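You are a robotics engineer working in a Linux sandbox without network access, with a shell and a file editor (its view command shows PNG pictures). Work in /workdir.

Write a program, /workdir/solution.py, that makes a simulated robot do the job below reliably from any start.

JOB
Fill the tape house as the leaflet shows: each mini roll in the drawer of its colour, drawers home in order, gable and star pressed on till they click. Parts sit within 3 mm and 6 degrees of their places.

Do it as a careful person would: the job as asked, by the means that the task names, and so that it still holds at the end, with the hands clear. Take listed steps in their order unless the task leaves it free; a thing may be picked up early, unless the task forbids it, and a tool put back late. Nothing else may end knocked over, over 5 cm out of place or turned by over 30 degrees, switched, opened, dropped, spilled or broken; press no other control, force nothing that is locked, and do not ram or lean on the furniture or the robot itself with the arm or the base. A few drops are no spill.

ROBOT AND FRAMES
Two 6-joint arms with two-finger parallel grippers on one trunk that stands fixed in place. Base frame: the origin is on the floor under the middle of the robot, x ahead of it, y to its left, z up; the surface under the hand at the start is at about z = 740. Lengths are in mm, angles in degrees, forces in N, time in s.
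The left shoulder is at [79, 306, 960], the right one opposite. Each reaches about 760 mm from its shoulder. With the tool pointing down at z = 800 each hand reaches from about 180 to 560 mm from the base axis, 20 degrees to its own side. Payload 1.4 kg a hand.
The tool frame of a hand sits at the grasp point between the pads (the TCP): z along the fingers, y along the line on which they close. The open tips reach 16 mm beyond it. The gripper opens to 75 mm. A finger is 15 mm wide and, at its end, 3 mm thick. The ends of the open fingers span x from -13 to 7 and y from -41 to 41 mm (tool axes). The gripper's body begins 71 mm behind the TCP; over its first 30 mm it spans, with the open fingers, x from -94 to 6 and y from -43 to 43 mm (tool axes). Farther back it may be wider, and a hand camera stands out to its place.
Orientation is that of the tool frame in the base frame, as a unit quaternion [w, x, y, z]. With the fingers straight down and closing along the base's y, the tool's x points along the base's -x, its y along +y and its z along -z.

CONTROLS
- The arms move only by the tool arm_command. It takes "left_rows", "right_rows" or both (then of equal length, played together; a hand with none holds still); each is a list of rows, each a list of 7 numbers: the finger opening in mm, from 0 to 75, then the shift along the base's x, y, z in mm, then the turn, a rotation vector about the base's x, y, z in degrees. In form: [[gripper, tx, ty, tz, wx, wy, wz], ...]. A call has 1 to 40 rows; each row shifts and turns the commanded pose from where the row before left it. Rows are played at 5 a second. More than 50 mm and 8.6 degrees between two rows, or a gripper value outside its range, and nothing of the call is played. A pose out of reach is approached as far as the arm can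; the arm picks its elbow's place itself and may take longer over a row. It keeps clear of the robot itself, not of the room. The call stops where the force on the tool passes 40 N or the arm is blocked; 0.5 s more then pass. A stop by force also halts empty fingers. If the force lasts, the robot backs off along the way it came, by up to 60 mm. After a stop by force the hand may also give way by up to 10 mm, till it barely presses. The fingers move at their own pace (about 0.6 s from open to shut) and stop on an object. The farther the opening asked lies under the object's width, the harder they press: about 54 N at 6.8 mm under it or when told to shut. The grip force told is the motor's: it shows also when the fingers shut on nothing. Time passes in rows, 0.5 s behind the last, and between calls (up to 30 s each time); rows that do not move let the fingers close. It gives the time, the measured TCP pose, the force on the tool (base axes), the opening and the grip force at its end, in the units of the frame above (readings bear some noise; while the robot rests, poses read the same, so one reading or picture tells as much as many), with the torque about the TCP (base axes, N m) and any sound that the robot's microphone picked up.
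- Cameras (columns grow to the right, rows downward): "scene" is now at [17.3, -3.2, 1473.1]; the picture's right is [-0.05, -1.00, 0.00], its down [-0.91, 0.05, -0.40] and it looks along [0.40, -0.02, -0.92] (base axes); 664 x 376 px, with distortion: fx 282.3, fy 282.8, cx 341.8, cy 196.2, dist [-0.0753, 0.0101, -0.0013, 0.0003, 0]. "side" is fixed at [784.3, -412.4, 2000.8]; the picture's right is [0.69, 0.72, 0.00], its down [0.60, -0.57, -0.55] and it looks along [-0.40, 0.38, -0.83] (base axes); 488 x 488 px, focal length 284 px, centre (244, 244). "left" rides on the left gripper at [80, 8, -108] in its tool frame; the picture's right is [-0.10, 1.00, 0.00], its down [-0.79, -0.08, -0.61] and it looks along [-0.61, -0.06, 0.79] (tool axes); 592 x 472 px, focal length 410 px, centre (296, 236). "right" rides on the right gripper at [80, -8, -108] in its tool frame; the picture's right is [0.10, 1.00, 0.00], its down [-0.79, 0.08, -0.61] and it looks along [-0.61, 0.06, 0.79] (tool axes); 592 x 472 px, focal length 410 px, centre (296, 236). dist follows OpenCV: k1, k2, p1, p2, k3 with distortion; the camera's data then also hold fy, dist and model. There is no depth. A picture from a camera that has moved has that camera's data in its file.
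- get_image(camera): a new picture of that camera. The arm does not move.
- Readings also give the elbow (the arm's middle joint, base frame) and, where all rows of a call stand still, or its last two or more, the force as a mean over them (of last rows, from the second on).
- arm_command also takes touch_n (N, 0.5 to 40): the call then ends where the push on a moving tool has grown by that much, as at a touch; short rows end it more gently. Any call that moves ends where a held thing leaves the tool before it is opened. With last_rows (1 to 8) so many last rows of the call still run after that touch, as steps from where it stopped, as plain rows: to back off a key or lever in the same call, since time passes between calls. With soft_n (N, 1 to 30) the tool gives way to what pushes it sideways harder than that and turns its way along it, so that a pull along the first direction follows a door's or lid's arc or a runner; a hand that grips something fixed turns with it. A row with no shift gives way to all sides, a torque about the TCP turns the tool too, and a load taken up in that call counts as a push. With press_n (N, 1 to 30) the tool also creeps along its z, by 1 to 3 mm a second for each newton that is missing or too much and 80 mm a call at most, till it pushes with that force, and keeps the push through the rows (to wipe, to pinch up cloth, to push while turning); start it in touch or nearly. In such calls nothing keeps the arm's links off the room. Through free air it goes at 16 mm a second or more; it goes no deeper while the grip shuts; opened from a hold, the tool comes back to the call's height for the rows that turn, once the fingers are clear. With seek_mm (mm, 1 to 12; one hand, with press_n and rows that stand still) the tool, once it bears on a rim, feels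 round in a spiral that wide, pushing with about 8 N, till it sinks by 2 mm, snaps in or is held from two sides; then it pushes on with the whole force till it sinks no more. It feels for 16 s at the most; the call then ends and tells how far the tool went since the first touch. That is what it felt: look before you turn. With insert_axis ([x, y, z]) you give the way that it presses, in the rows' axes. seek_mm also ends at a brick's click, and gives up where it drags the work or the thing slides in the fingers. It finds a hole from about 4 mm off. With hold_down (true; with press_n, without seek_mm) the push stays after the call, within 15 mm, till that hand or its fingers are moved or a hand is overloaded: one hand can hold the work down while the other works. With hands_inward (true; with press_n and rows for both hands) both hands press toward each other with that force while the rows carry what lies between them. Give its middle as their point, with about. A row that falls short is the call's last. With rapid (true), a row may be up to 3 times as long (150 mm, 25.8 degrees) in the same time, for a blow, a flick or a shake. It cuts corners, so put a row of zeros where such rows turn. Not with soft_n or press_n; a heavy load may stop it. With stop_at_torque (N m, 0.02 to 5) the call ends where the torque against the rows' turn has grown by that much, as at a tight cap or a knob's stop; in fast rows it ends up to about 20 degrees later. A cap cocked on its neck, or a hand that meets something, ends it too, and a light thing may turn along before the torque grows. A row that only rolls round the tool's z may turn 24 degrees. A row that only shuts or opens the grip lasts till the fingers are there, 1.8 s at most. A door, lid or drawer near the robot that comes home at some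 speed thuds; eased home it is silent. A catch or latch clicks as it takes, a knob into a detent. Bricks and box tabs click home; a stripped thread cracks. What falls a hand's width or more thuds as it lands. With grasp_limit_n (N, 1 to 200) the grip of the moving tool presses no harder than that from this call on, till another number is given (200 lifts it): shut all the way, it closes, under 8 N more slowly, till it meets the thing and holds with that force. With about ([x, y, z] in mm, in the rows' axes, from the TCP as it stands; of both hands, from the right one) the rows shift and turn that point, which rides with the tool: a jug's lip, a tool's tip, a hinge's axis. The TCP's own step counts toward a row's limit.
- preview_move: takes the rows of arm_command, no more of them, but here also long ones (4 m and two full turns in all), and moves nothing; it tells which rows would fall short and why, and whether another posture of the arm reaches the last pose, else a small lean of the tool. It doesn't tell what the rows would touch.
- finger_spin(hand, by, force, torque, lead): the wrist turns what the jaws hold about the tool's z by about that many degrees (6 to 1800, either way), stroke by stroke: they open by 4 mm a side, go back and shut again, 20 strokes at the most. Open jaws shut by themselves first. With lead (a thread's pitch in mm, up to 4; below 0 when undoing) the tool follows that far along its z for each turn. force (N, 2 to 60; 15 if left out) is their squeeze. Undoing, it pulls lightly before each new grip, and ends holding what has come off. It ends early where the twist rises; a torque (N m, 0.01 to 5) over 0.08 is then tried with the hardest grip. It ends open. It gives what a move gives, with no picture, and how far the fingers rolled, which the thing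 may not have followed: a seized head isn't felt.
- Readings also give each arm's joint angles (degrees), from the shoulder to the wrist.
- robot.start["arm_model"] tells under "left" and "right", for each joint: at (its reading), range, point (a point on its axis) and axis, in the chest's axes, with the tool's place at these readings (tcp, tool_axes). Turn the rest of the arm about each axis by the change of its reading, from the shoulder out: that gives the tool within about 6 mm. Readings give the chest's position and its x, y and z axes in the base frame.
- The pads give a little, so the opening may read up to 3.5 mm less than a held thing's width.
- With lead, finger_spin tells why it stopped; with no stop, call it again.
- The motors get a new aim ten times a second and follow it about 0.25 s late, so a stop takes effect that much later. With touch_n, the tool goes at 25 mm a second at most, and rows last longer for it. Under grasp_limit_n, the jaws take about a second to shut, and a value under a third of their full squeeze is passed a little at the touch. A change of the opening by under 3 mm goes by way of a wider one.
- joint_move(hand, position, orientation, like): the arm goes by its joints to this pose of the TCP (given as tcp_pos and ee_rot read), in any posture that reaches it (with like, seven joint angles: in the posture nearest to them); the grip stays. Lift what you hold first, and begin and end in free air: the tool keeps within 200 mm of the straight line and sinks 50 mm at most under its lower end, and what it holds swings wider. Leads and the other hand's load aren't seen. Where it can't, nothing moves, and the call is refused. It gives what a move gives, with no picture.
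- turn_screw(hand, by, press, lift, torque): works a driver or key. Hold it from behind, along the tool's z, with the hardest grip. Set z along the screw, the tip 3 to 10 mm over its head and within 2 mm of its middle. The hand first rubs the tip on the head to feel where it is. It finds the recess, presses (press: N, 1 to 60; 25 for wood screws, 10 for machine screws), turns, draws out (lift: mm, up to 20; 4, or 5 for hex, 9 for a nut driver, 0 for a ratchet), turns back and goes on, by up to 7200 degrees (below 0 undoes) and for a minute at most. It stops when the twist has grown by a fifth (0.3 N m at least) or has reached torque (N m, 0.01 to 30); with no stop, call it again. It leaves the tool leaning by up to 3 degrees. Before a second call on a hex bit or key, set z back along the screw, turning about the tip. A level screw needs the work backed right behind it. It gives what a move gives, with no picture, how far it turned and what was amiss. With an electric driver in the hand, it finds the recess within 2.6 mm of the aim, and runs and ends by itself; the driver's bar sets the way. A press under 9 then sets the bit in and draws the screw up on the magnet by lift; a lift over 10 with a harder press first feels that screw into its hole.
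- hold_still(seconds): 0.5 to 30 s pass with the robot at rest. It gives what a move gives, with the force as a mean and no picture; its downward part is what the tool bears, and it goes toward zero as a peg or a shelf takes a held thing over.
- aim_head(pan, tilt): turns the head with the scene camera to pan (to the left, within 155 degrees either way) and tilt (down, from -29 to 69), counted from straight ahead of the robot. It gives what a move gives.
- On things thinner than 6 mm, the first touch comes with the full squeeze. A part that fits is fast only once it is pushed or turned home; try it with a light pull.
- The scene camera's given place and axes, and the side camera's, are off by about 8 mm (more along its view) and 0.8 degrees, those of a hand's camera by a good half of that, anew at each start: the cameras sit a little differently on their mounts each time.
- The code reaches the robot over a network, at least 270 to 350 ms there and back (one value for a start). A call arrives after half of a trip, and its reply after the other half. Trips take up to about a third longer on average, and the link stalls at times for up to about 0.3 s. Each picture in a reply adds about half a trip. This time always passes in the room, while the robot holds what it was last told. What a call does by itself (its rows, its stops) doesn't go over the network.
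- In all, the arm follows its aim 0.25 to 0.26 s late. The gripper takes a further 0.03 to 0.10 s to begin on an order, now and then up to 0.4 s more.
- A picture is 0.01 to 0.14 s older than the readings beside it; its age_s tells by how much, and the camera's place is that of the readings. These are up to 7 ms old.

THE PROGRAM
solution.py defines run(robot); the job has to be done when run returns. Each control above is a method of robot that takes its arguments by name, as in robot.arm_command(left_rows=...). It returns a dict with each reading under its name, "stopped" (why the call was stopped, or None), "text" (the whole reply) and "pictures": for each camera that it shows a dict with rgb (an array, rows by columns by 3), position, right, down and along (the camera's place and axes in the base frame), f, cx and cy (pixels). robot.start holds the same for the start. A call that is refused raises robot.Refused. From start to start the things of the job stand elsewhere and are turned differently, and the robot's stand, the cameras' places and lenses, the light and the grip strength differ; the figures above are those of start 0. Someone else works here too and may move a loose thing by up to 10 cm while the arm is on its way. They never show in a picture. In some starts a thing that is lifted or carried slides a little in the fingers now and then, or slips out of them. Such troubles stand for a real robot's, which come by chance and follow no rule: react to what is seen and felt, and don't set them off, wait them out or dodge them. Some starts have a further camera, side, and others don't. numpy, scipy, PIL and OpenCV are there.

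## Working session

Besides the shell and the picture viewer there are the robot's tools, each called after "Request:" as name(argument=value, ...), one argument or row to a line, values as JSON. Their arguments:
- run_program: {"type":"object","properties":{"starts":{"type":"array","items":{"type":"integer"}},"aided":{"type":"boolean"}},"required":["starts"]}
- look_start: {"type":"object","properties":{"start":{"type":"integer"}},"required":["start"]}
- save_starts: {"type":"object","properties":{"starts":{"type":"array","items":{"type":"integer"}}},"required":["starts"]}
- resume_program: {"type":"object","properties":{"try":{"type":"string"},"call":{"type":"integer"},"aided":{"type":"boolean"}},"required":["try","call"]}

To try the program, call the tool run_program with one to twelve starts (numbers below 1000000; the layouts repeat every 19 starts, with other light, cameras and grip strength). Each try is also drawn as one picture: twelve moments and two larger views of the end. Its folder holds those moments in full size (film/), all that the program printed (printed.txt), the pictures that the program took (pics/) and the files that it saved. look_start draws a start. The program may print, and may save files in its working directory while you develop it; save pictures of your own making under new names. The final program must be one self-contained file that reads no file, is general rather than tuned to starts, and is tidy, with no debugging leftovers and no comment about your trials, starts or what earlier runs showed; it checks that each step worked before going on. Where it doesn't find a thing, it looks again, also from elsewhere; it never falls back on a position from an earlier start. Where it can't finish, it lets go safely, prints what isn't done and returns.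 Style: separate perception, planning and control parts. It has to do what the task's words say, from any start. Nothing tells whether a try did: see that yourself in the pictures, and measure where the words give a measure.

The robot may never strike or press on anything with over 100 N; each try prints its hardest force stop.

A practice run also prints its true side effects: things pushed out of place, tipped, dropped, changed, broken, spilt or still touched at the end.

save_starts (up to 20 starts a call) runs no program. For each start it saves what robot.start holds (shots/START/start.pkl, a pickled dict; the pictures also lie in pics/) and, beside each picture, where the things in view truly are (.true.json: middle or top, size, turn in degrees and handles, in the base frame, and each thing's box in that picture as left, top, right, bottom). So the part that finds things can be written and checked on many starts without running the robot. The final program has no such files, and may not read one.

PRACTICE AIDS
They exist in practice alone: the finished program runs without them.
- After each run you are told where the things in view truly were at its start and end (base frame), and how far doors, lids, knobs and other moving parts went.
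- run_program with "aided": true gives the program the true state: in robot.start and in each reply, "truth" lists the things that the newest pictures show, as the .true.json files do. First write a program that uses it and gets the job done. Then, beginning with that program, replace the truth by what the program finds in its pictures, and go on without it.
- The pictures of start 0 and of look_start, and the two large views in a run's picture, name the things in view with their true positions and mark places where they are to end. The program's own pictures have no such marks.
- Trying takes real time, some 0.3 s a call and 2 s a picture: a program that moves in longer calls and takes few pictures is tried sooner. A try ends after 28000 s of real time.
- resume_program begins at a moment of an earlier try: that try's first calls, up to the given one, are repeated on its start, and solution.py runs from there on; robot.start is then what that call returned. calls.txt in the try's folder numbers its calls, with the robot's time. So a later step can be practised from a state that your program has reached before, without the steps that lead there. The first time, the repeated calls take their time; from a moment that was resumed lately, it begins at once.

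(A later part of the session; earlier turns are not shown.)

```bash
cd /workdir/dev; cat > j2.py <<'E'
import pickle,numpy as np
np.set_printoptions(precision=2,suppress=True,linewidth=200)
DD=pickle.load(open('j1.pkl','rb'));DR=np.array([0.23,0.19,0.42,0.34,0.46,0.41]);SAG=np.array([0,0,.14,.06,0,0])
for run,D in DD.items():
  for h in('left','right'):
    out=[]
    for j in range(6):
        X=[];Y=[]
        for name,n,A,q0,q1,ld,fn in D:
            if name!=h or fn=='set_grip' or abs(q1[j]-q0[j])<.3 or len(A)<3: continue
            d=np.diff(A[:,j]);d=d[np.abs(d)>1e-6]
            if not len(d) or (len(d)>1 and d[-1]*d[-2]<0): continue
            s=np.sign(d[-1]);lag=A[-1,j]-q1[j]-(s*(DR[j]+(.07*abs(ld[1]) if j==1 else 0))-SAG[j]);X.append([1,s]);Y.append(lag)
        if len(X)<12: continue
        X=np.array(X);Y=np.array(Y);ok=np.abs(Y-np.median(Y))<.9;c=np.linalg.lstsq(X[ok],Y[ok],rcond=None)[0]
        out.append('b%+.2f d%+.2f s%.2f'%(c[0],c[1],(Y-X@c)[ok].std()))
    print(run[-7:],h[0],len(X),' | '.join(out))
for name,n,A,q0,q1,ld,fn in DD['../runs/015_start18']:
    if 272<n<282 or 299<n<310: print(n,fn,'daim',A[-1]-A[0],'dq',q1-q0,'lag',A[-1]-q1)
E
python3 j2.py
```

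```text
_start0 l 18 b-0.03 d+0.08 s0.12 | b-0.08 d+0.02 s0.21 | b+0.05 d-0.05 s0.30 | b+0.00 d+0.06 s0.34 | b+0.06 d-0.16 s0.21 | b-0.02 d-0.00 s0.16
_start0 r 24 b-0.02 d+0.02 s0.17 | b-0.07 d+0.03 s0.25 | b+0.05 d-0.07 s0.26 | b+0.02 d+0.01 s0.20 | b-0.02 d-0.08 s0.16 | b-0.06 d+0.09 s0.22
start14 l 32 b+0.06 d+0.05 s0.19 | b-0.06 d+0.03 s0.24 | b+0.13 d-0.03 s0.27 | b-0.02 d+0.11 s0.27 | b+0.00 d-0.05 s0.23 | b-0.00 d-0.05 s0.18
start14 r 22 b-0.08 d-0.01 s0.16 | b-0.06 d-0.09 s0.32 | b-0.01 d-0.01 s0.42 | b+0.07 d-0.03 s0.33 | b-0.02 d-0.20 s0.17 | b-0.11 d-0.11 s0.26
start16 l 52 b+0.05 d-0.03 s0.16 | b+0.14 d+0.07 s0.21 | b-0.15 d+0.08 s0.28 | b-0.05 d+0.12 s0.26 | b+0.04 d-0.21 s0.19 | b+0.12 d-0.01 s0.22
start16 r 20 b-0.02 d+0.05 s0.17 | b-0.15 d-0.06 s0.21 | b+0.10 d+0.04 s0.21 | b+0.01 d+0.10 s0.25 | b+0.04 d-0.18 s0.22 | b+0.07 d-0.15 s0.15
start18 l 72 b-0.09 d+0.06 s0.24 | b-0.16 d+0.08 s0.26 | b+0.24 d-0.01 s0.36 | b-0.26 d+0.07 s0.46 | b-0.03 d-0.08 s0.21 | b+0.07 d-0.04 s0.22
start18 r 32 b-0.03 d+0.06 s0.18 | b+0.04 d+0.00 s0.21 | b-0.15 d+0.08 s0.32 | b+0.06 d+0.09 s0.26 | b+0.06 d-0.02 s0.18 | b+0.04 d+0.07 s0.15
273 follow daim [-1.31  2.8  -2.95  0.3  -0.69 -1.2 ] dq [-1.54  1.29 -2.04  0.32 -0.97 -1.15] lag [-0.27  0.37  0.22 -1.29 -0.4  -0.59]
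275 nudge daim [ 1.2   0.    0.    0.    1.89 -2.29] dq [ 0.85  0.04 -0.09 -0.18  1.38 -2.2 ] lag [ 0.06  0.28  0.34 -1.07  0.08 -0.57]
277 nudge daim [0.   0.   0.   2.   0.   2.88] dq [ 0.03  0.04 -0.03  1.06  0.    1.96] lag [ 0.06  0.25  0.37 -0.05  0.09  0.5 ]
279 nudge daim [0.   0.   0.   0.   0.86 2.79] dq [-0.01  0.01 -0.03  1.07  0.56  2.99] lag [ 0.03  0.26  0.4  -1.1   0.35  0.39]
300 follow daim [ -0.22  -5.46   8.4  -18.48   3.62 -12.08] dq [ -0.09  -5.51   7.49 -17.78   3.39 -11.6 ] lag [-0.38 -1.48  1.49 -1.39  0.28 -0.24]
302 follow daim [-1.31  2.84 -2.94  0.35 -1.7  -1.26] dq [-1.28  1.13 -1.94  0.32 -0.94 -1.23] lag [-0.42  0.22  0.41 -1.21 -0.5  -0.21]
304 nudge daim [1.46 0.   0.   2.   2.91 1.62] dq [ 1.05  0.02 -0.21  1.79  2.25  1.32] lag [ 0.02  0.13  0.68 -0.93  0.11  0.22]
306 nudge daim [ 0.    0.    0.   -0.27  0.    0.4 ] dq [-0.02 -0.06  0.01  0.18 -0.03  0.45] lag [ 0.02  0.12  0.69 -1.3   0.11  0.22]
308 nudge daim [ 0.    0.    0.    0.03  0.   -0.91] dq [ 0.08  0.   -0.03  0.14  0.07 -0.32] lag [-0.06  0.12  0.73 -1.34  0.01 -0.29]
```

```bash
cd /workdir/dev; cat > j3.py <<'E'
import pickle,numpy as np,sys
np.set_printoptions(precision=2,suppress=True,linewidth=200)
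DD=pickle.load(open('j1.pkl','rb'));DR=np.array([0.23,0.19,0.42,0.34,0.46,0.41]);SAG=np.array([0,0,.14,.06,0,0])
for name,n,A,q0,q1,ld,fn in DD['../runs/015_start18']:
    if name=='left' and fn!='set_grip' and (100<n<145 or 185<n<215 or 260<n<275):
        s=np.sign(A[-1]-A[max(-len(A),-3)]);dr=DR+np.array([0,.07,0,0,0,0])*abs(ld)
        print(n,fn[:3],len(A),'res',((A[-1]-q1-s*dr+SAG)*np.where(s,1,np.nan)).round(1),'q',q1.round().astype(int))
E
python3 j3.py
```

```text
101 fol 21 res [-0.2  0.1 -0.6  0.7  nan -0. ] q [ 46  33 103  32  79 -49]
103 fol 5 res [ nan -0.1  0.1 -0.1 -0.1  0.2] q [ 46  36 103  30  79 -50]
107 fol 4 res [ 0.  -0.1 -0.  -0.   nan  0.4] q [ 46  34 102  32  80 -50]
109 fol 18 res [ 0.1 -0.1  0.  -0.1  0.1  0.1] q [ 56  25 121  10 118  55]
111 fol 7 res [ 0.2  0.1 -0.3  0.4  0.3  0.4] q [ 55  31 122   2 118  54]
114 fol 4 res [ nan -0.2  0.   0.1  nan  nan] q [ 55  29 122   5 118  53]
116 fol 7 res [ 0.1  0.1 -0.1 -0.5  0.3  0.2] q [ 40  17 142 -23 114  28]
118 fol 5 res [ 0.   0.  -0.1 -0.   0.   0.4] q [ 38  18 140 -22 113  27]
120 nud 4 res [nan nan nan nan nan 0.3] q [ 38  18 140 -22 113  29]
122 nud 4 res [ 0.3  nan  nan -0.2  0.1  0.2] q [ 39  18 139 -22 114  27]
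124 nud 4 res [ 0.1  nan  nan  nan  nan -0.1] q [ 39  18 139 -23 115  27]
127 fol 47 res [-0.3  0.3 -0.1 -0.4 -0.3  0.1] q [ 36  22 125  -3 111  31]
129 fol 21 res [-0.1 -0.1  0.3 -0.8 -0.1 -0. ] q [ 34  26 116   6 109  33]
132 fol 10 res [ 0.2  0.1  0.3 -0.3  0.2 -0.2] q [ 37  19 127  -6 115  33]
135 fol 11 res [-0.3  0.5  0.1 -1.6  0.1  0.3] q [ 34  24 120  -3 113  30]
136 fol 5 res [ 0.1 -0.7  0.5 -0.9  0.7  0.3] q [ 37  19 125  -3 114  32]
138 fol 15 res [-0.1 -0.   0.2 -0.3 -0.1 -0.1] q [  6  25 120  33  92  69]
140 fol 7 res [ nan -0.   0.4 -0.5  nan  nan] q [  6  30 121  26  92  69]
142 nud 4 res [0.2 nan nan nan 0.1 0.3] q [  7  31 121  26  94  69]
188 fol 46 res [-0.4  0.3  0.1 -0.9 -0.3  0.2] q [ 41  28 115   2 113  36]
190 fol 21 res [-0.3 -0.   0.4 -1.2 -0.2 -0.1] q [ 39  32 106  12 112  38]
193 fol 9 res [-0.2 -0.5  1.4 -1.4 -0.3 -0. ] q [ 44  26 116   1 119  38]
196 fol 11 res [-0.6 -0.4  0.2 -2.5  0.4  0.1] q [ 40  30 110   4 115  34]
197 fol 5 res [ 0.  -0.5  1.2 -0.9  0.   0.3] q [ 42  25 115   2 117  36]
199 fol 15 res [-0.6  0.2  0.3 -0.5 -0.  -0.2] q [-12  -5 103  80  92   3]
262 fol 15 res [ 0.2 -0.3  0.9 -1.1 -0.2 -0. ] q [ 52  31 111  13 117  50]
264 fol 7 res [-0.2 -0.5  1.5 -1.7 -0.1 -0. ] q [ 52  36 112   7 117  49]
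266 nud 4 res [nan nan nan 0.2 0.4 nan] q [ 52  36 113   7 117  49]
269 fol 4 res [ nan -0.6  0.9 -1.1  nan  nan] q [ 52  35 111  11 117  49]
271 fol 6 res [-0.2 -0.3  0.9 -1.2 -0.2 -0.2] q [ 51  28 121  -9 119  36]
273 fol 5 res [-0.  -0.4  0.8 -0.9  0.1 -0.2] q [ 49  30 119  -9 118  35]
```

```bash
cd /workdir/dev; sed -n '128,131p' ../runs/015_start18/calls.txt | cut -c1-400; python3 tx.py ../runs/015_start18 126 127 135| cut -c1-700; cat > j4.py <<'E'
# exact sum of rows vs reading at parked / free poses
from replay import *
import lib
from scipy.spatial.transform import Rotation as R
np.set_printoptions(precision=1,suppress=True,linewidth=200)
G=lib.G if hasattr(lib,'G') else vars(lib)
E=entries(sys.argv[1]);h=sys.argv[2];s=E[0][2];ch=lib.Chain(1 if h=='left' else -1,np.array([0,0,960.]))
for dig in (9,1):
    P=np.array(s[h+'_tcp_pos']);Q=R.from_quat(np.roll(s[h+'_ee_rot'],-1));L=[]
    for n,(name,kw,d) in enumerate(E):
        if h+'_rows' not in kw: continue
        for r in np.round(kw[h+'_rows'],dig): P=P+r[1:4];Q=R.from_rotvec(r[4:],degrees=True)*Q
        M=R.from_quat(np.roll(d[h+'_ee_rot'],-1))
        if d['stopped'] or 'out of reach' in d['text']: print('stop',n);P=np.array(d[h+'_tcp_pos']);Q=M
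        L.append(np.r_[n,P-d[h+'_tcp_pos'],(Q*M.inv()).as_rotvec(degrees=True)])
    L=np.array(L)
    for k in range(0,len(L),16): print(dig,np.median(L[k:k+16],axis=0))
E
python3 j4.py ../runs/015_start18 left
```

```text
128 224.1 s get_image
129 229.4 s arm_command
130 229.8 s get_image
131 231.4 s arm_command
-- 126 arm_command {'left_rows': 40} t: 221.7|left_tcp_pos: [415.3, 93.3, 816.9]|left_ee_rot: [0.362, -0.015, 0.932, -0.026]|left_ft_force: [-4.4, 2.4, 1.1]|left_wrist_torque: [0.08, -0.01, 0.01]|left_gripper_width: 47.5|left_grip_force: 22.9|left_joint angles: [35.8, 21.3, 0.0, 127.6, -6.6, 111.4, 30.2]|left_elbow: [152.5, 230.9, 1205.1]|left joints allow a turn about the tool's z of: [150.0, -90.0]
-- 127 arm_command {'left_rows': 6} t: 223.8|left_tcp_pos: [417.3, 92.3, 817.5]|left_ee_rot: [0.352, -0.019, 0.936, -0.02]|left_ft_force: [-3.7, 2.4, 2.5]|left_wrist_torque: [0.06, 0.0, -0.01]|left_gripper_width: 47.5|left_grip_force: 23.1|left_joint angles: [35.6, 22.0, 0.0, 125.3, -3.4, 111.3, 30.9]|left_elbow: [156.8, 228.0, 1206.9]|left joints allow a turn about the tool's z of: [150.0, -80.0]
-- 135 arm_command {'left_rows': 10} t: 239.4|left_tcp_pos: [449.6, 91.0, 832.8]|left_ee_rot: [0.378, -0.033, 0.925, -0.015]|left_ft_force: [-6.9, 2.3, 1.4]|left_wrist_torque: [-0.11, -0.1, -0.05]|left_gripper_width: 47.1|left_grip_force: 27.0|left_joint angles: [34.0, 23.8, 0.0, 119.8, -2.9, 112.9, 29.8]|left_elbow: [165.4, 228.6, 1199.2]|left joints allow a turn about the tool's z of: [150.0, -90.0]
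9 [28.   0.  -0.1  0.5 -0.  -0.   0.1]
9 [55.  -0.3  1.  -3.8 -0.   0.   0. ]
9 [97.  -0.2 -1.1 -5.5  0.2  0.   0.3]
9 [125.    2.2  -0.5  -0.9  -0.4  -0.2   0.3]
9 [150.5  -1.3   0.7  -4.6  -0.    0.6   0.3]
9 [195.    0.5   1.   -3.1  -0.5   0.3   0.3]
9 [284.5  -0.1   2.6  -4.2  -0.4  -0.1   0.3]
9 [306.    1.8   2.   -2.1  -0.8  -0.3   0.3]
1 [28.  -0.1 -0.2  0.6 -0.  -0.2  0.3]
1 [55.  -0.5  1.  -3.9 -0.4 -0.3  0.4]
1 [97.  -0.1 -0.8 -5.3 -0.1  0.2  1.3]
1 [125.    2.6  -0.7  -0.9  -1.5  -1.1   1.1]
1 [150.5  -0.7   0.3  -3.6  -0.1  -0.6   1.7]
1 [195.    1.1  -0.9  -1.9  -2.   -1.4   1.3]
1 [284.5   0.7  -0.1  -2.6  -2.8  -1.6   1.5]
1 [306.    2.8  -1.7  -0.2  -3.9  -2.    1.1]
```

```bash
cd /workdir/dev; cat > j5.py <<'E'
from replay import *
import lib
from scipy.spatial.transform import Rotation as R
np.set_printoptions(precision=1,suppress=True,linewidth=200)
run=sys.argv[1];E=entries(run);h=sys.argv[2];s=E[0][2];ch=lib.Chain(1 if h=='left' else -1,np.array([0,0,960.]))
D={d[1]:d for d in pickle.load(open('j1.pkl','rb'))[run] if d[0]==h};DR=np.array([0.23,0.19,0.42,0.34,0.46,0.41]);SAG=np.array([0,0,.14,.06,0,0])
P=np.array(s[h+'_tcp_pos']);Q=R.from_quat(np.roll(s[h+'_ee_rot'],-1));k=0
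for n,(name,kw,d) in enumerate(E):
    if h+'_rows' not in kw: continue
    for r in np.array(kw[h+'_rows']): P=P+r[1:4];Q=R.from_rotvec(r[4:],degrees=True)*Q
    if d['stopped'] or 'out of reach' in d['text']: print('stop',n);P=np.array(d[h+'_tcp_pos']);Q=R.from_quat(np.roll(d[h+'_ee_rot'],-1))
    if n in D and D[n][6]=='follow' and len(D[n][2])>9:
        _,_,A,q0,q1,ld,fn=D[n];a=ch.solve(lib.pose(P,Q.as_matrix()));sg=np.sign(A[-1]-A[-3]);dr=DR+np.array([0,.07,0,0,0,0])*abs(ld)
        print(n,'sum-aim',a-A[-1],'res',(a-q1-sg*dr+SAG)*np.where(sg,1,np.nan),q1.round().astype(int))
E
python3 j5.py ../runs/015_start18 left
```

```text
4 sum-aim [-0.   0.1 -0.1  0.1  0.   0.1] res [-0.1  nan -0.2  0.1 -0.2 -0.1] [ 21   5 100  44  93   1]
15 sum-aim [-0.   0.1 -0.2  0.1  0.1  0. ] res [-0.2  0.3 -0.   0.3  0.  -0.2] [ -7   8  92  77  93 -49]
22 sum-aim [-0.   0.1 -0.2  0.1 -0.   0. ] res [-0.   0.1 -0.9  0.9  0.2 -0. ] [25 61 55 60 92 10]
29 sum-aim [-0.   0.1 -0.2  0.1  0.1  0. ] res [-0.  -0.3  0.6 -0.3  nan  0.1] [ 13  43  95  39  91 -74]
35 sum-aim [-0.   0.2 -0.3  0.2  0.1  0. ] res [-0.  -0.1  0.5 -0.4  nan -0.1] [ 35  60  41  64  83 -28]
42 sum-aim [-0.  -0.   0.1 -0.1  0.1  0. ] res [-0.5 -0.4  0.5  nan  0.4 -0.6] [ 24  42  80  48  78 -61]
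54 sum-aim [-0.1 -0.   0.1 -0.1  0.  -0.1] res [-0.  -0.4  0.3 -0.2  nan  0.1] [ 22  25 128  25  92 -95]
60 sum-aim [-0.1  0.1 -0.2  0.1  0.1 -0. ] res [ 0.   0.3 -0.  -0.1  0.2  0.1] [-13  -6 104  80  92   2]
77 sum-aim [-0.1 -0.1  0.2 -0.2  0.1 -0. ] res [ 0.2 -0.  -0.2  0.   nan  0.5] [ 45  43  88  46  92 -73]
86 sum-aim [-0.   0.  -0.1  0.2  0.   0. ] res [-0.   0.4 -0.9  0.6  nan -0. ] [42 47 87 45 90 45]
92 sum-aim [ 0.   0.1 -0.2  0.   0.1  0.1] res [ 0.1 -0.   0.1 -0.1  0.2  0.1] [-14  65  49  54  80 -50]
101 sum-aim [-0.  -0.1  0.1 -0.1  0.1  0.1] res [-0.2  0.1 -0.6  0.6  nan  0. ] [ 46  33 103  32  79 -49]
109 sum-aim [-0.1  0.  -0.1  0.2 -0.   0. ] res [ 0.1 -0.  -0.1  0.1  0.1  0.1] [ 56  25 121  10 118  55]
127 sum-aim [-0.   0.  -0.1  0.2  0.1  0.1] res [-0.4  0.4 -0.3 -0.2 -0.2  0.2] [ 36  22 125  -3 111  31]
129 sum-aim [-0.   0.  -0.2  0.2  0.1  0.1] res [-0.2 -0.   0.2 -0.6  0.   0.1] [ 34  26 116   6 109  33]
132 sum-aim [-0.   0.  -0.1  0.2  0.1  0.1] res [ 0.1  0.1  0.2 -0.1  0.3 -0.1] [ 37  19 127  -6 115  33]
135 sum-aim [-0.   0.  -0.1  0.2  0.1  0.1] res [-0.3  0.5 -0.  -1.4  0.2  0.3] [ 34  24 120  -3 113  30]
138 sum-aim [-0.   0.1 -0.2  0.2 -0.   0. ] res [-0.2  0.1  0.  -0.1 -0.1 -0.1] [  6  25 120  33  92  69]
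147 sum-aim [-0.   0.1 -0.2  0.2  0.   0. ] res [ 0.  -0.2 -0.1  0.2  nan  0.3] [42 47 87 42 93 44]
153 sum-aim [ 0.   0.1 -0.1  0.1  0.1  0.1] res [-0.1  0.1 -0.1  0.   nan  0.1] [-13  -6 104  80  92   2]
172 sum-aim [-0.   0.  -0.1  0.2  0.   0.1] res [-0.  -0.2  0.3 -0.4 -0.2 -0.1] [ 51  23 127   0 110  34]
188 sum-aim [-0.   0.  -0.1  0.1  0.   0.1] res [-0.5  0.3 -0.  -0.7 -0.2  0.3] [ 41  28 115   2 113  36]
190 sum-aim [-0.   0.  -0.1  0.1  0.   0.1] res [-0.4 -0.   0.3 -1.1 -0.2 -0. ] [ 39  32 106  12 112  38]
196 sum-aim [-0.   0.  -0.1  0.1  0.   0.1] res [-0.7 -0.4  0.1 -2.4  0.5  0.1] [ 40  30 110   4 115  34]
199 sum-aim [-0.   0.1 -0.1  0.   0.1  0. ] res [-0.6  0.3  0.2 -0.4  0.1 -0.2] [-12  -5 103  80  92   3]
262 sum-aim [-0.1 -0.   0.   0.1 -0.   0.1] res [ 0.1 -0.4  1.  -1.  -0.2  0.1] [ 52  31 111  13 117  50]
282 sum-aim [-0.1 -0.   0.1 -0.  -0.   0.1] res [-0.9  0.1  0.5 -1.5  0.2  0.5] [ 47  34 104  10 115  38]
284 sum-aim [-0.1 -0.   0.1 -0.  -0.   0.1] res [-0.1 -0.5  1.4 -1.6 -0.1  0.1] [ 51  30 117  -6 121  38]
311 sum-aim [-0.1 -0.1  0.2 -0.1 -0.1  0.1] res [-1.  -0.3  1.3 -2.5  0.1  0.5] [ 47  36 101  13 116  40]
313 sum-aim [-0.1 -0.1  0.2 -0.1 -0.1  0.1] res [-0.3 -0.9  2.1 -2.1 -0.3 -0.1] [ 51  31 115  -4 122  39]
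```

```bash
cd /workdir/dev; cat > k1.py <<'E'
from replay import *
import lib
run=sys.argv[1];ns=[int(a) for a in sys.argv[2:]];ims=[]
def setup(G):
    ob=G['World'].observe
    def observe(s,arm,pic,wanted=()):
        v=ob(s,arm,pic,wanted)
        if G['R'].n in ns:
            d=min(s.of(G['DRAWER']),key=lambda t:G['gap'](t.pose,arm.pose));T=G['inverse'](d.pose)@arm.pose
            print(G['R'].n,'tips in drawer',G['carry'](T,[(7,17,16),(-5,17,16),(7,-17,16)]).round(1).tolist(),'mount',arm.faults[18:24].round(1),'sight vs est',G['to_step'](G['inverse'](v.guess(d))@d.sighting.pose).round(1))
            ims.append(lib.draw(pic,v.hands()[1:]+[(t.shape,v.guess(t)) for t in s.things],3,(170,400,190,400)))
        return v
    G['World'].observe=observe
G=replay(run,max(ns)+1,setup=setup,quiet=True);lib.tile(ims,len(ims))
E
python3 k1.py ../runs/015_start16 122 206
```

```text
122 tips in drawer [[14.9, 11.5, 29.8], [17.0, -0.3, 30.0], [-18.6, 5.6, 30.0]] mount [ 0.3 -2.6  0.1 -0.1 -0.3  0.1] sight vs est [ 0.   0.1 -0.2  0.  -0.  -0. ]
206 tips in drawer [[-6.5, 17.2, 27.3], [5.5, 16.8, 26.3], [-7.9, -16.7, 24.9]] mount [-1.2  0.2  6.4  0.3  0.4  0.3] sight vs est [ 0.1 -0.   0.   0.  -0.  -0. ]
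```

View /workdir/v/a.png

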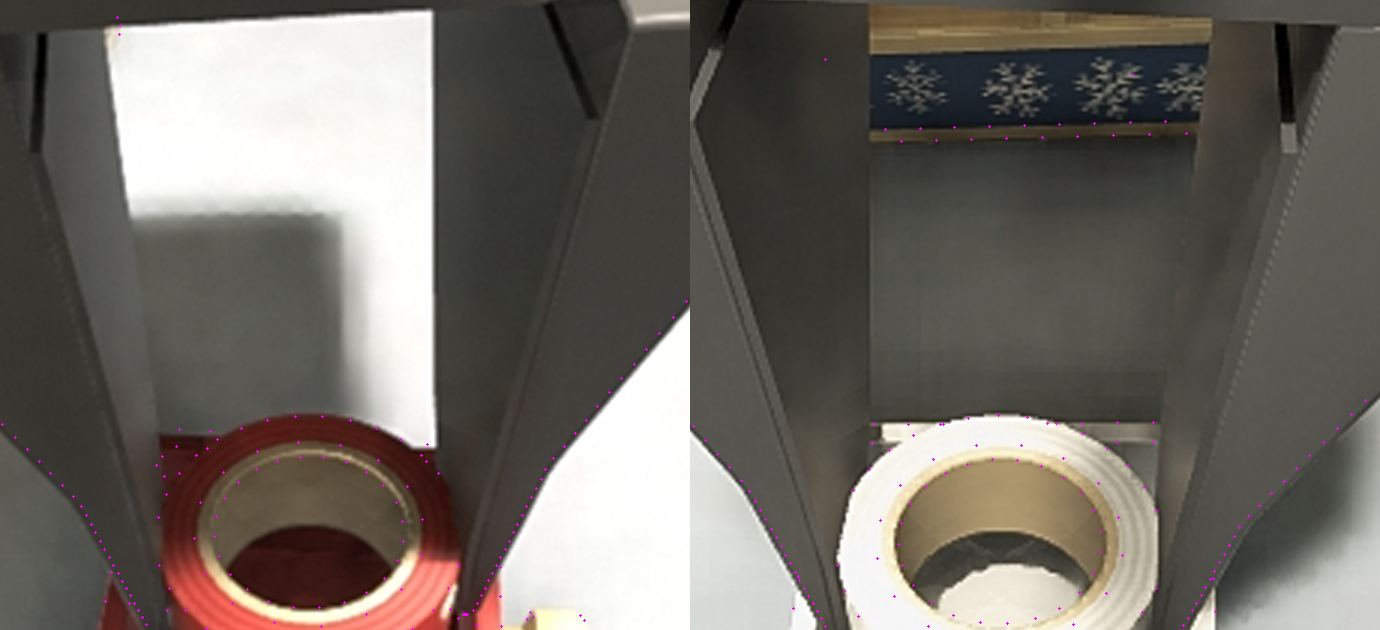

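```bash
cd /workdir/dev; cat > e13.py <<'E'
import re
def main(robot):
    s=robot.start;out=[]
    P=pose(s['left_tcp_pos'],Rotation.from_quat(np.roll(s['left_ee_rot'],-1)).as_matrix())
    for y,tilt,yaw,z in itertools.product((-70,0,70,150,240),(0,20,33,48),(-50,-15,20),(760,830,930)):
        T=shift(400,y,z)@pointing(yaw,tilt)
        if slack(Chain(1,(0,0,960)).solve(T))<2: continue
        rows=[[60,*(T-P)[:3,3].tolist(),*turn_vector(T[:3,:3]@P[:3,:3].T).tolist()]]+[[60,-8,0,0,0,0,0]]*32
        t=robot.preview_move(left_rows=rows)['text'];out.append((y,tilt,yaw,z,t))
    pickle.dump(out,open('pre.pkl','wb'))
E
sh mk.sh e13.py
```

```text
(no output)
```

Request:
run_program(
  starts=[0],
  aided=true,
)

```text
start 0: the program ran to its end; ended at 63 s after 168 calls; force stops 0; side effects: none; picture: runs/016_start0/film.png
truly, at the start (base frame, mm): plywood house middle [416.0, -197.0, 787.0], turned -172.0 degrees; little drawer middle [561.0, -436.0, 753.0], turned 163.0 degrees; mini roll middle [573.0, 64.0, 747.0], turned -144.0 degrees; little drawer middle [443.0, -83.0, 753.0], turned 162.0 degrees; mini roll middle [592.0, -512.0, 747.0], turned -65.0 degrees; little drawer middle [550.0, -354.0, 753.0], turned -2.0 degrees; mini roll middle [357.0, -62.0, 747.0], turned -58.0 degrees; little drawer middle [479.0, 152.0, 753.0], turned -55.0 degrees; mini roll middle [359.0, 8.0, 747.0], turned -136.0 degrees; little drawer middle [377.0, -381.0, 753.0], turned 93.0 degrees; mini roll middle [668.0, -73.0, 747.0], turned -14.0 degrees; little drawer middle [404.0, 308.0, 753.0], turned 84.0 degrees; mini roll middle [553.0, 388.0, 747.0], turned -67.0 degrees; little drawer middle [677.0, 403.0, 753.0], turned 53.0 degrees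; mini roll middle [318.0, -548.0, 747.0], turned -20.0 degrees; little drawer middle [461.0, -329.0, 753.0], turned -165.0 degrees
truly, at the end (base frame, mm): plywood house middle [416.0, -197.0, 787.0], turned -172.0 degrees; little drawer middle [561.0, -436.0, 753.0], turned 163.0 degrees; mini roll middle [573.0, 64.0, 747.0], turned -144.0 degrees; little drawer middle [443.0, -83.0, 753.0], turned 162.0 degrees; mini roll middle [592.0, -512.0, 747.0], turned -65.0 degrees; little drawer middle [550.0, -354.0, 753.0], turned -2.0 degrees; mini roll middle [357.0, -62.0, 747.0], turned -58.0 degrees; little drawer middle [479.0, 152.0, 753.0], turned -55.0 degrees; mini roll middle [359.0, 8.0, 747.0], turned -136.0 degrees; little drawer middle [377.0, -381.0, 753.0], turned 93.0 degrees; mini roll middle [668.0, -73.0, 747.0], turned -14.0 degrees; little drawer middle [404.0, 308.0, 753.0], turned 84.0 degrees; mini roll middle [553.0, 388.0, 747.0], turned -67.0 degrees; little drawer middle [677.0, 403.0, 753.0], turned 53.0 degrees; mini roll middle [318.0, -548.0, 747.0], turned -20.0 degrees; little drawer middle [461.0, -329.0, 753.0], turned -165.0 degrees
calls 168 t 0.0 cpu 1
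```

```bash
cd /workdir/dev; python3 -c "
import pickle
o=pickle.load(open('../runs/016_start0/pre.pkl','rb'));print(len(o))
for r in o[10:90:20]: print(r[:4],r[4][:420].replace('\n','|'))"
```

```text
168
(-70, 33, -50, 830) left hand would fall short: row 24, 25, 26, 27, 28, 29, 30, 31, 32, 33 (row 24: the arm would meet the robot's body; short by 7.0 mm and 0.0 degrees; no clear posture reaches the last pose from here)
(0, 0, -15, 830) left hand would fall short: row 29, 30, 31, 32, 33 (row 29: the arm would meet the robot's body; short by 8.0 mm and 0.0 degrees; no clear posture reaches the last pose from here)
(0, 33, 20, 930) every row is in reach
(70, 20, -50, 830) left hand would fall short: row 25, 26, 27, 28, 29, 30, 31, 32, 33 (row 25: the arm would meet the robot's body; short by 7.0 mm and 0.0 degrees; no clear posture reaches the last pose from here)
```

```bash
cd /workdir; ls dev dev/src; wc -l dev/src/*
```

```text
dev:
a1.py
a10.py
a2.py
a3.py
a4.py
a5.py
a6.py
a7.py
a8.py
a9.py
b1.py
b2.py
ba1.pkl
ba2.pkl
ba3_-1.5.pkl
ba3_-1.pkl
ba3_-2.5.pkl
c1.py
c2.pkl
c2.py
c3.py
c4.py
c5.py
c6.pkl
c6.py
c7.py
cams.pkl
cmd.py
d1.py
d10.py
d2.pkl
d2.py
d3.py
d4.py
d5.py
d6.pkl
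d6.py
d7.py
d8.py
d9.py
e
e1.py
e10.py
e11.py
e12.py
e13.py
e2.py
e3.py
e4.py
e5.py
e6.py
e7.py
e8.py
e9.py
ed.py
f1.py
f2.py
f3.py
f4.py
f5.py
f6.pkl
f6.py
f7.py
f8.py
g1.py
g2.pkl
g2.py
g2a.pkl
g3.py
g4.py
g5.py
g6.py
g7.py
grid.py
h1.py
h2.py
h3.py
h4.py
h5.py
h6.pkl
h6.py
h7.py
h8.py
inn.py
j1.pkl
j1.py
j2.py
j3.py
j4.py
j5.py
k1.py
kin0.py
lay.py
lib.py
lib0.py
mk.sh
mkx.sh
mock.py
mont.py
old
rec.py
replay.py
sg.py
sh1.py
shp0.py
src
t1.py
top.py
tops.py
trk0.py
tx.py
x_base.py

dev/src:
00_head.py
10_geometry.py
20_shapes.py
30_kinematics.py
40_vision.py
45_estimate.py
50_world.py
60_routes.py
64_moves.py
66_steps.py
70_control.py
75_skills.py
80_survey.py
85_job.py
    14 dev/src/00_head.py
   226 dev/src/10_geometry.py
   110 dev/src/20_shapes.py
   177 dev/src/30_kinematics.py
   313 dev/src/40_vision.py
   122 dev/src/45_estimate.py
   290 dev/src/50_world.py
   171 dev/src/60_routes.py
   281 dev/src/64_moves.py
   115 dev/src/66_steps.py
   147 dev/src/70_control.py
   191 dev/src/75_skills.py
    80 dev/src/80_survey.py
   140 dev/src/85_job.py
  2377 total
```

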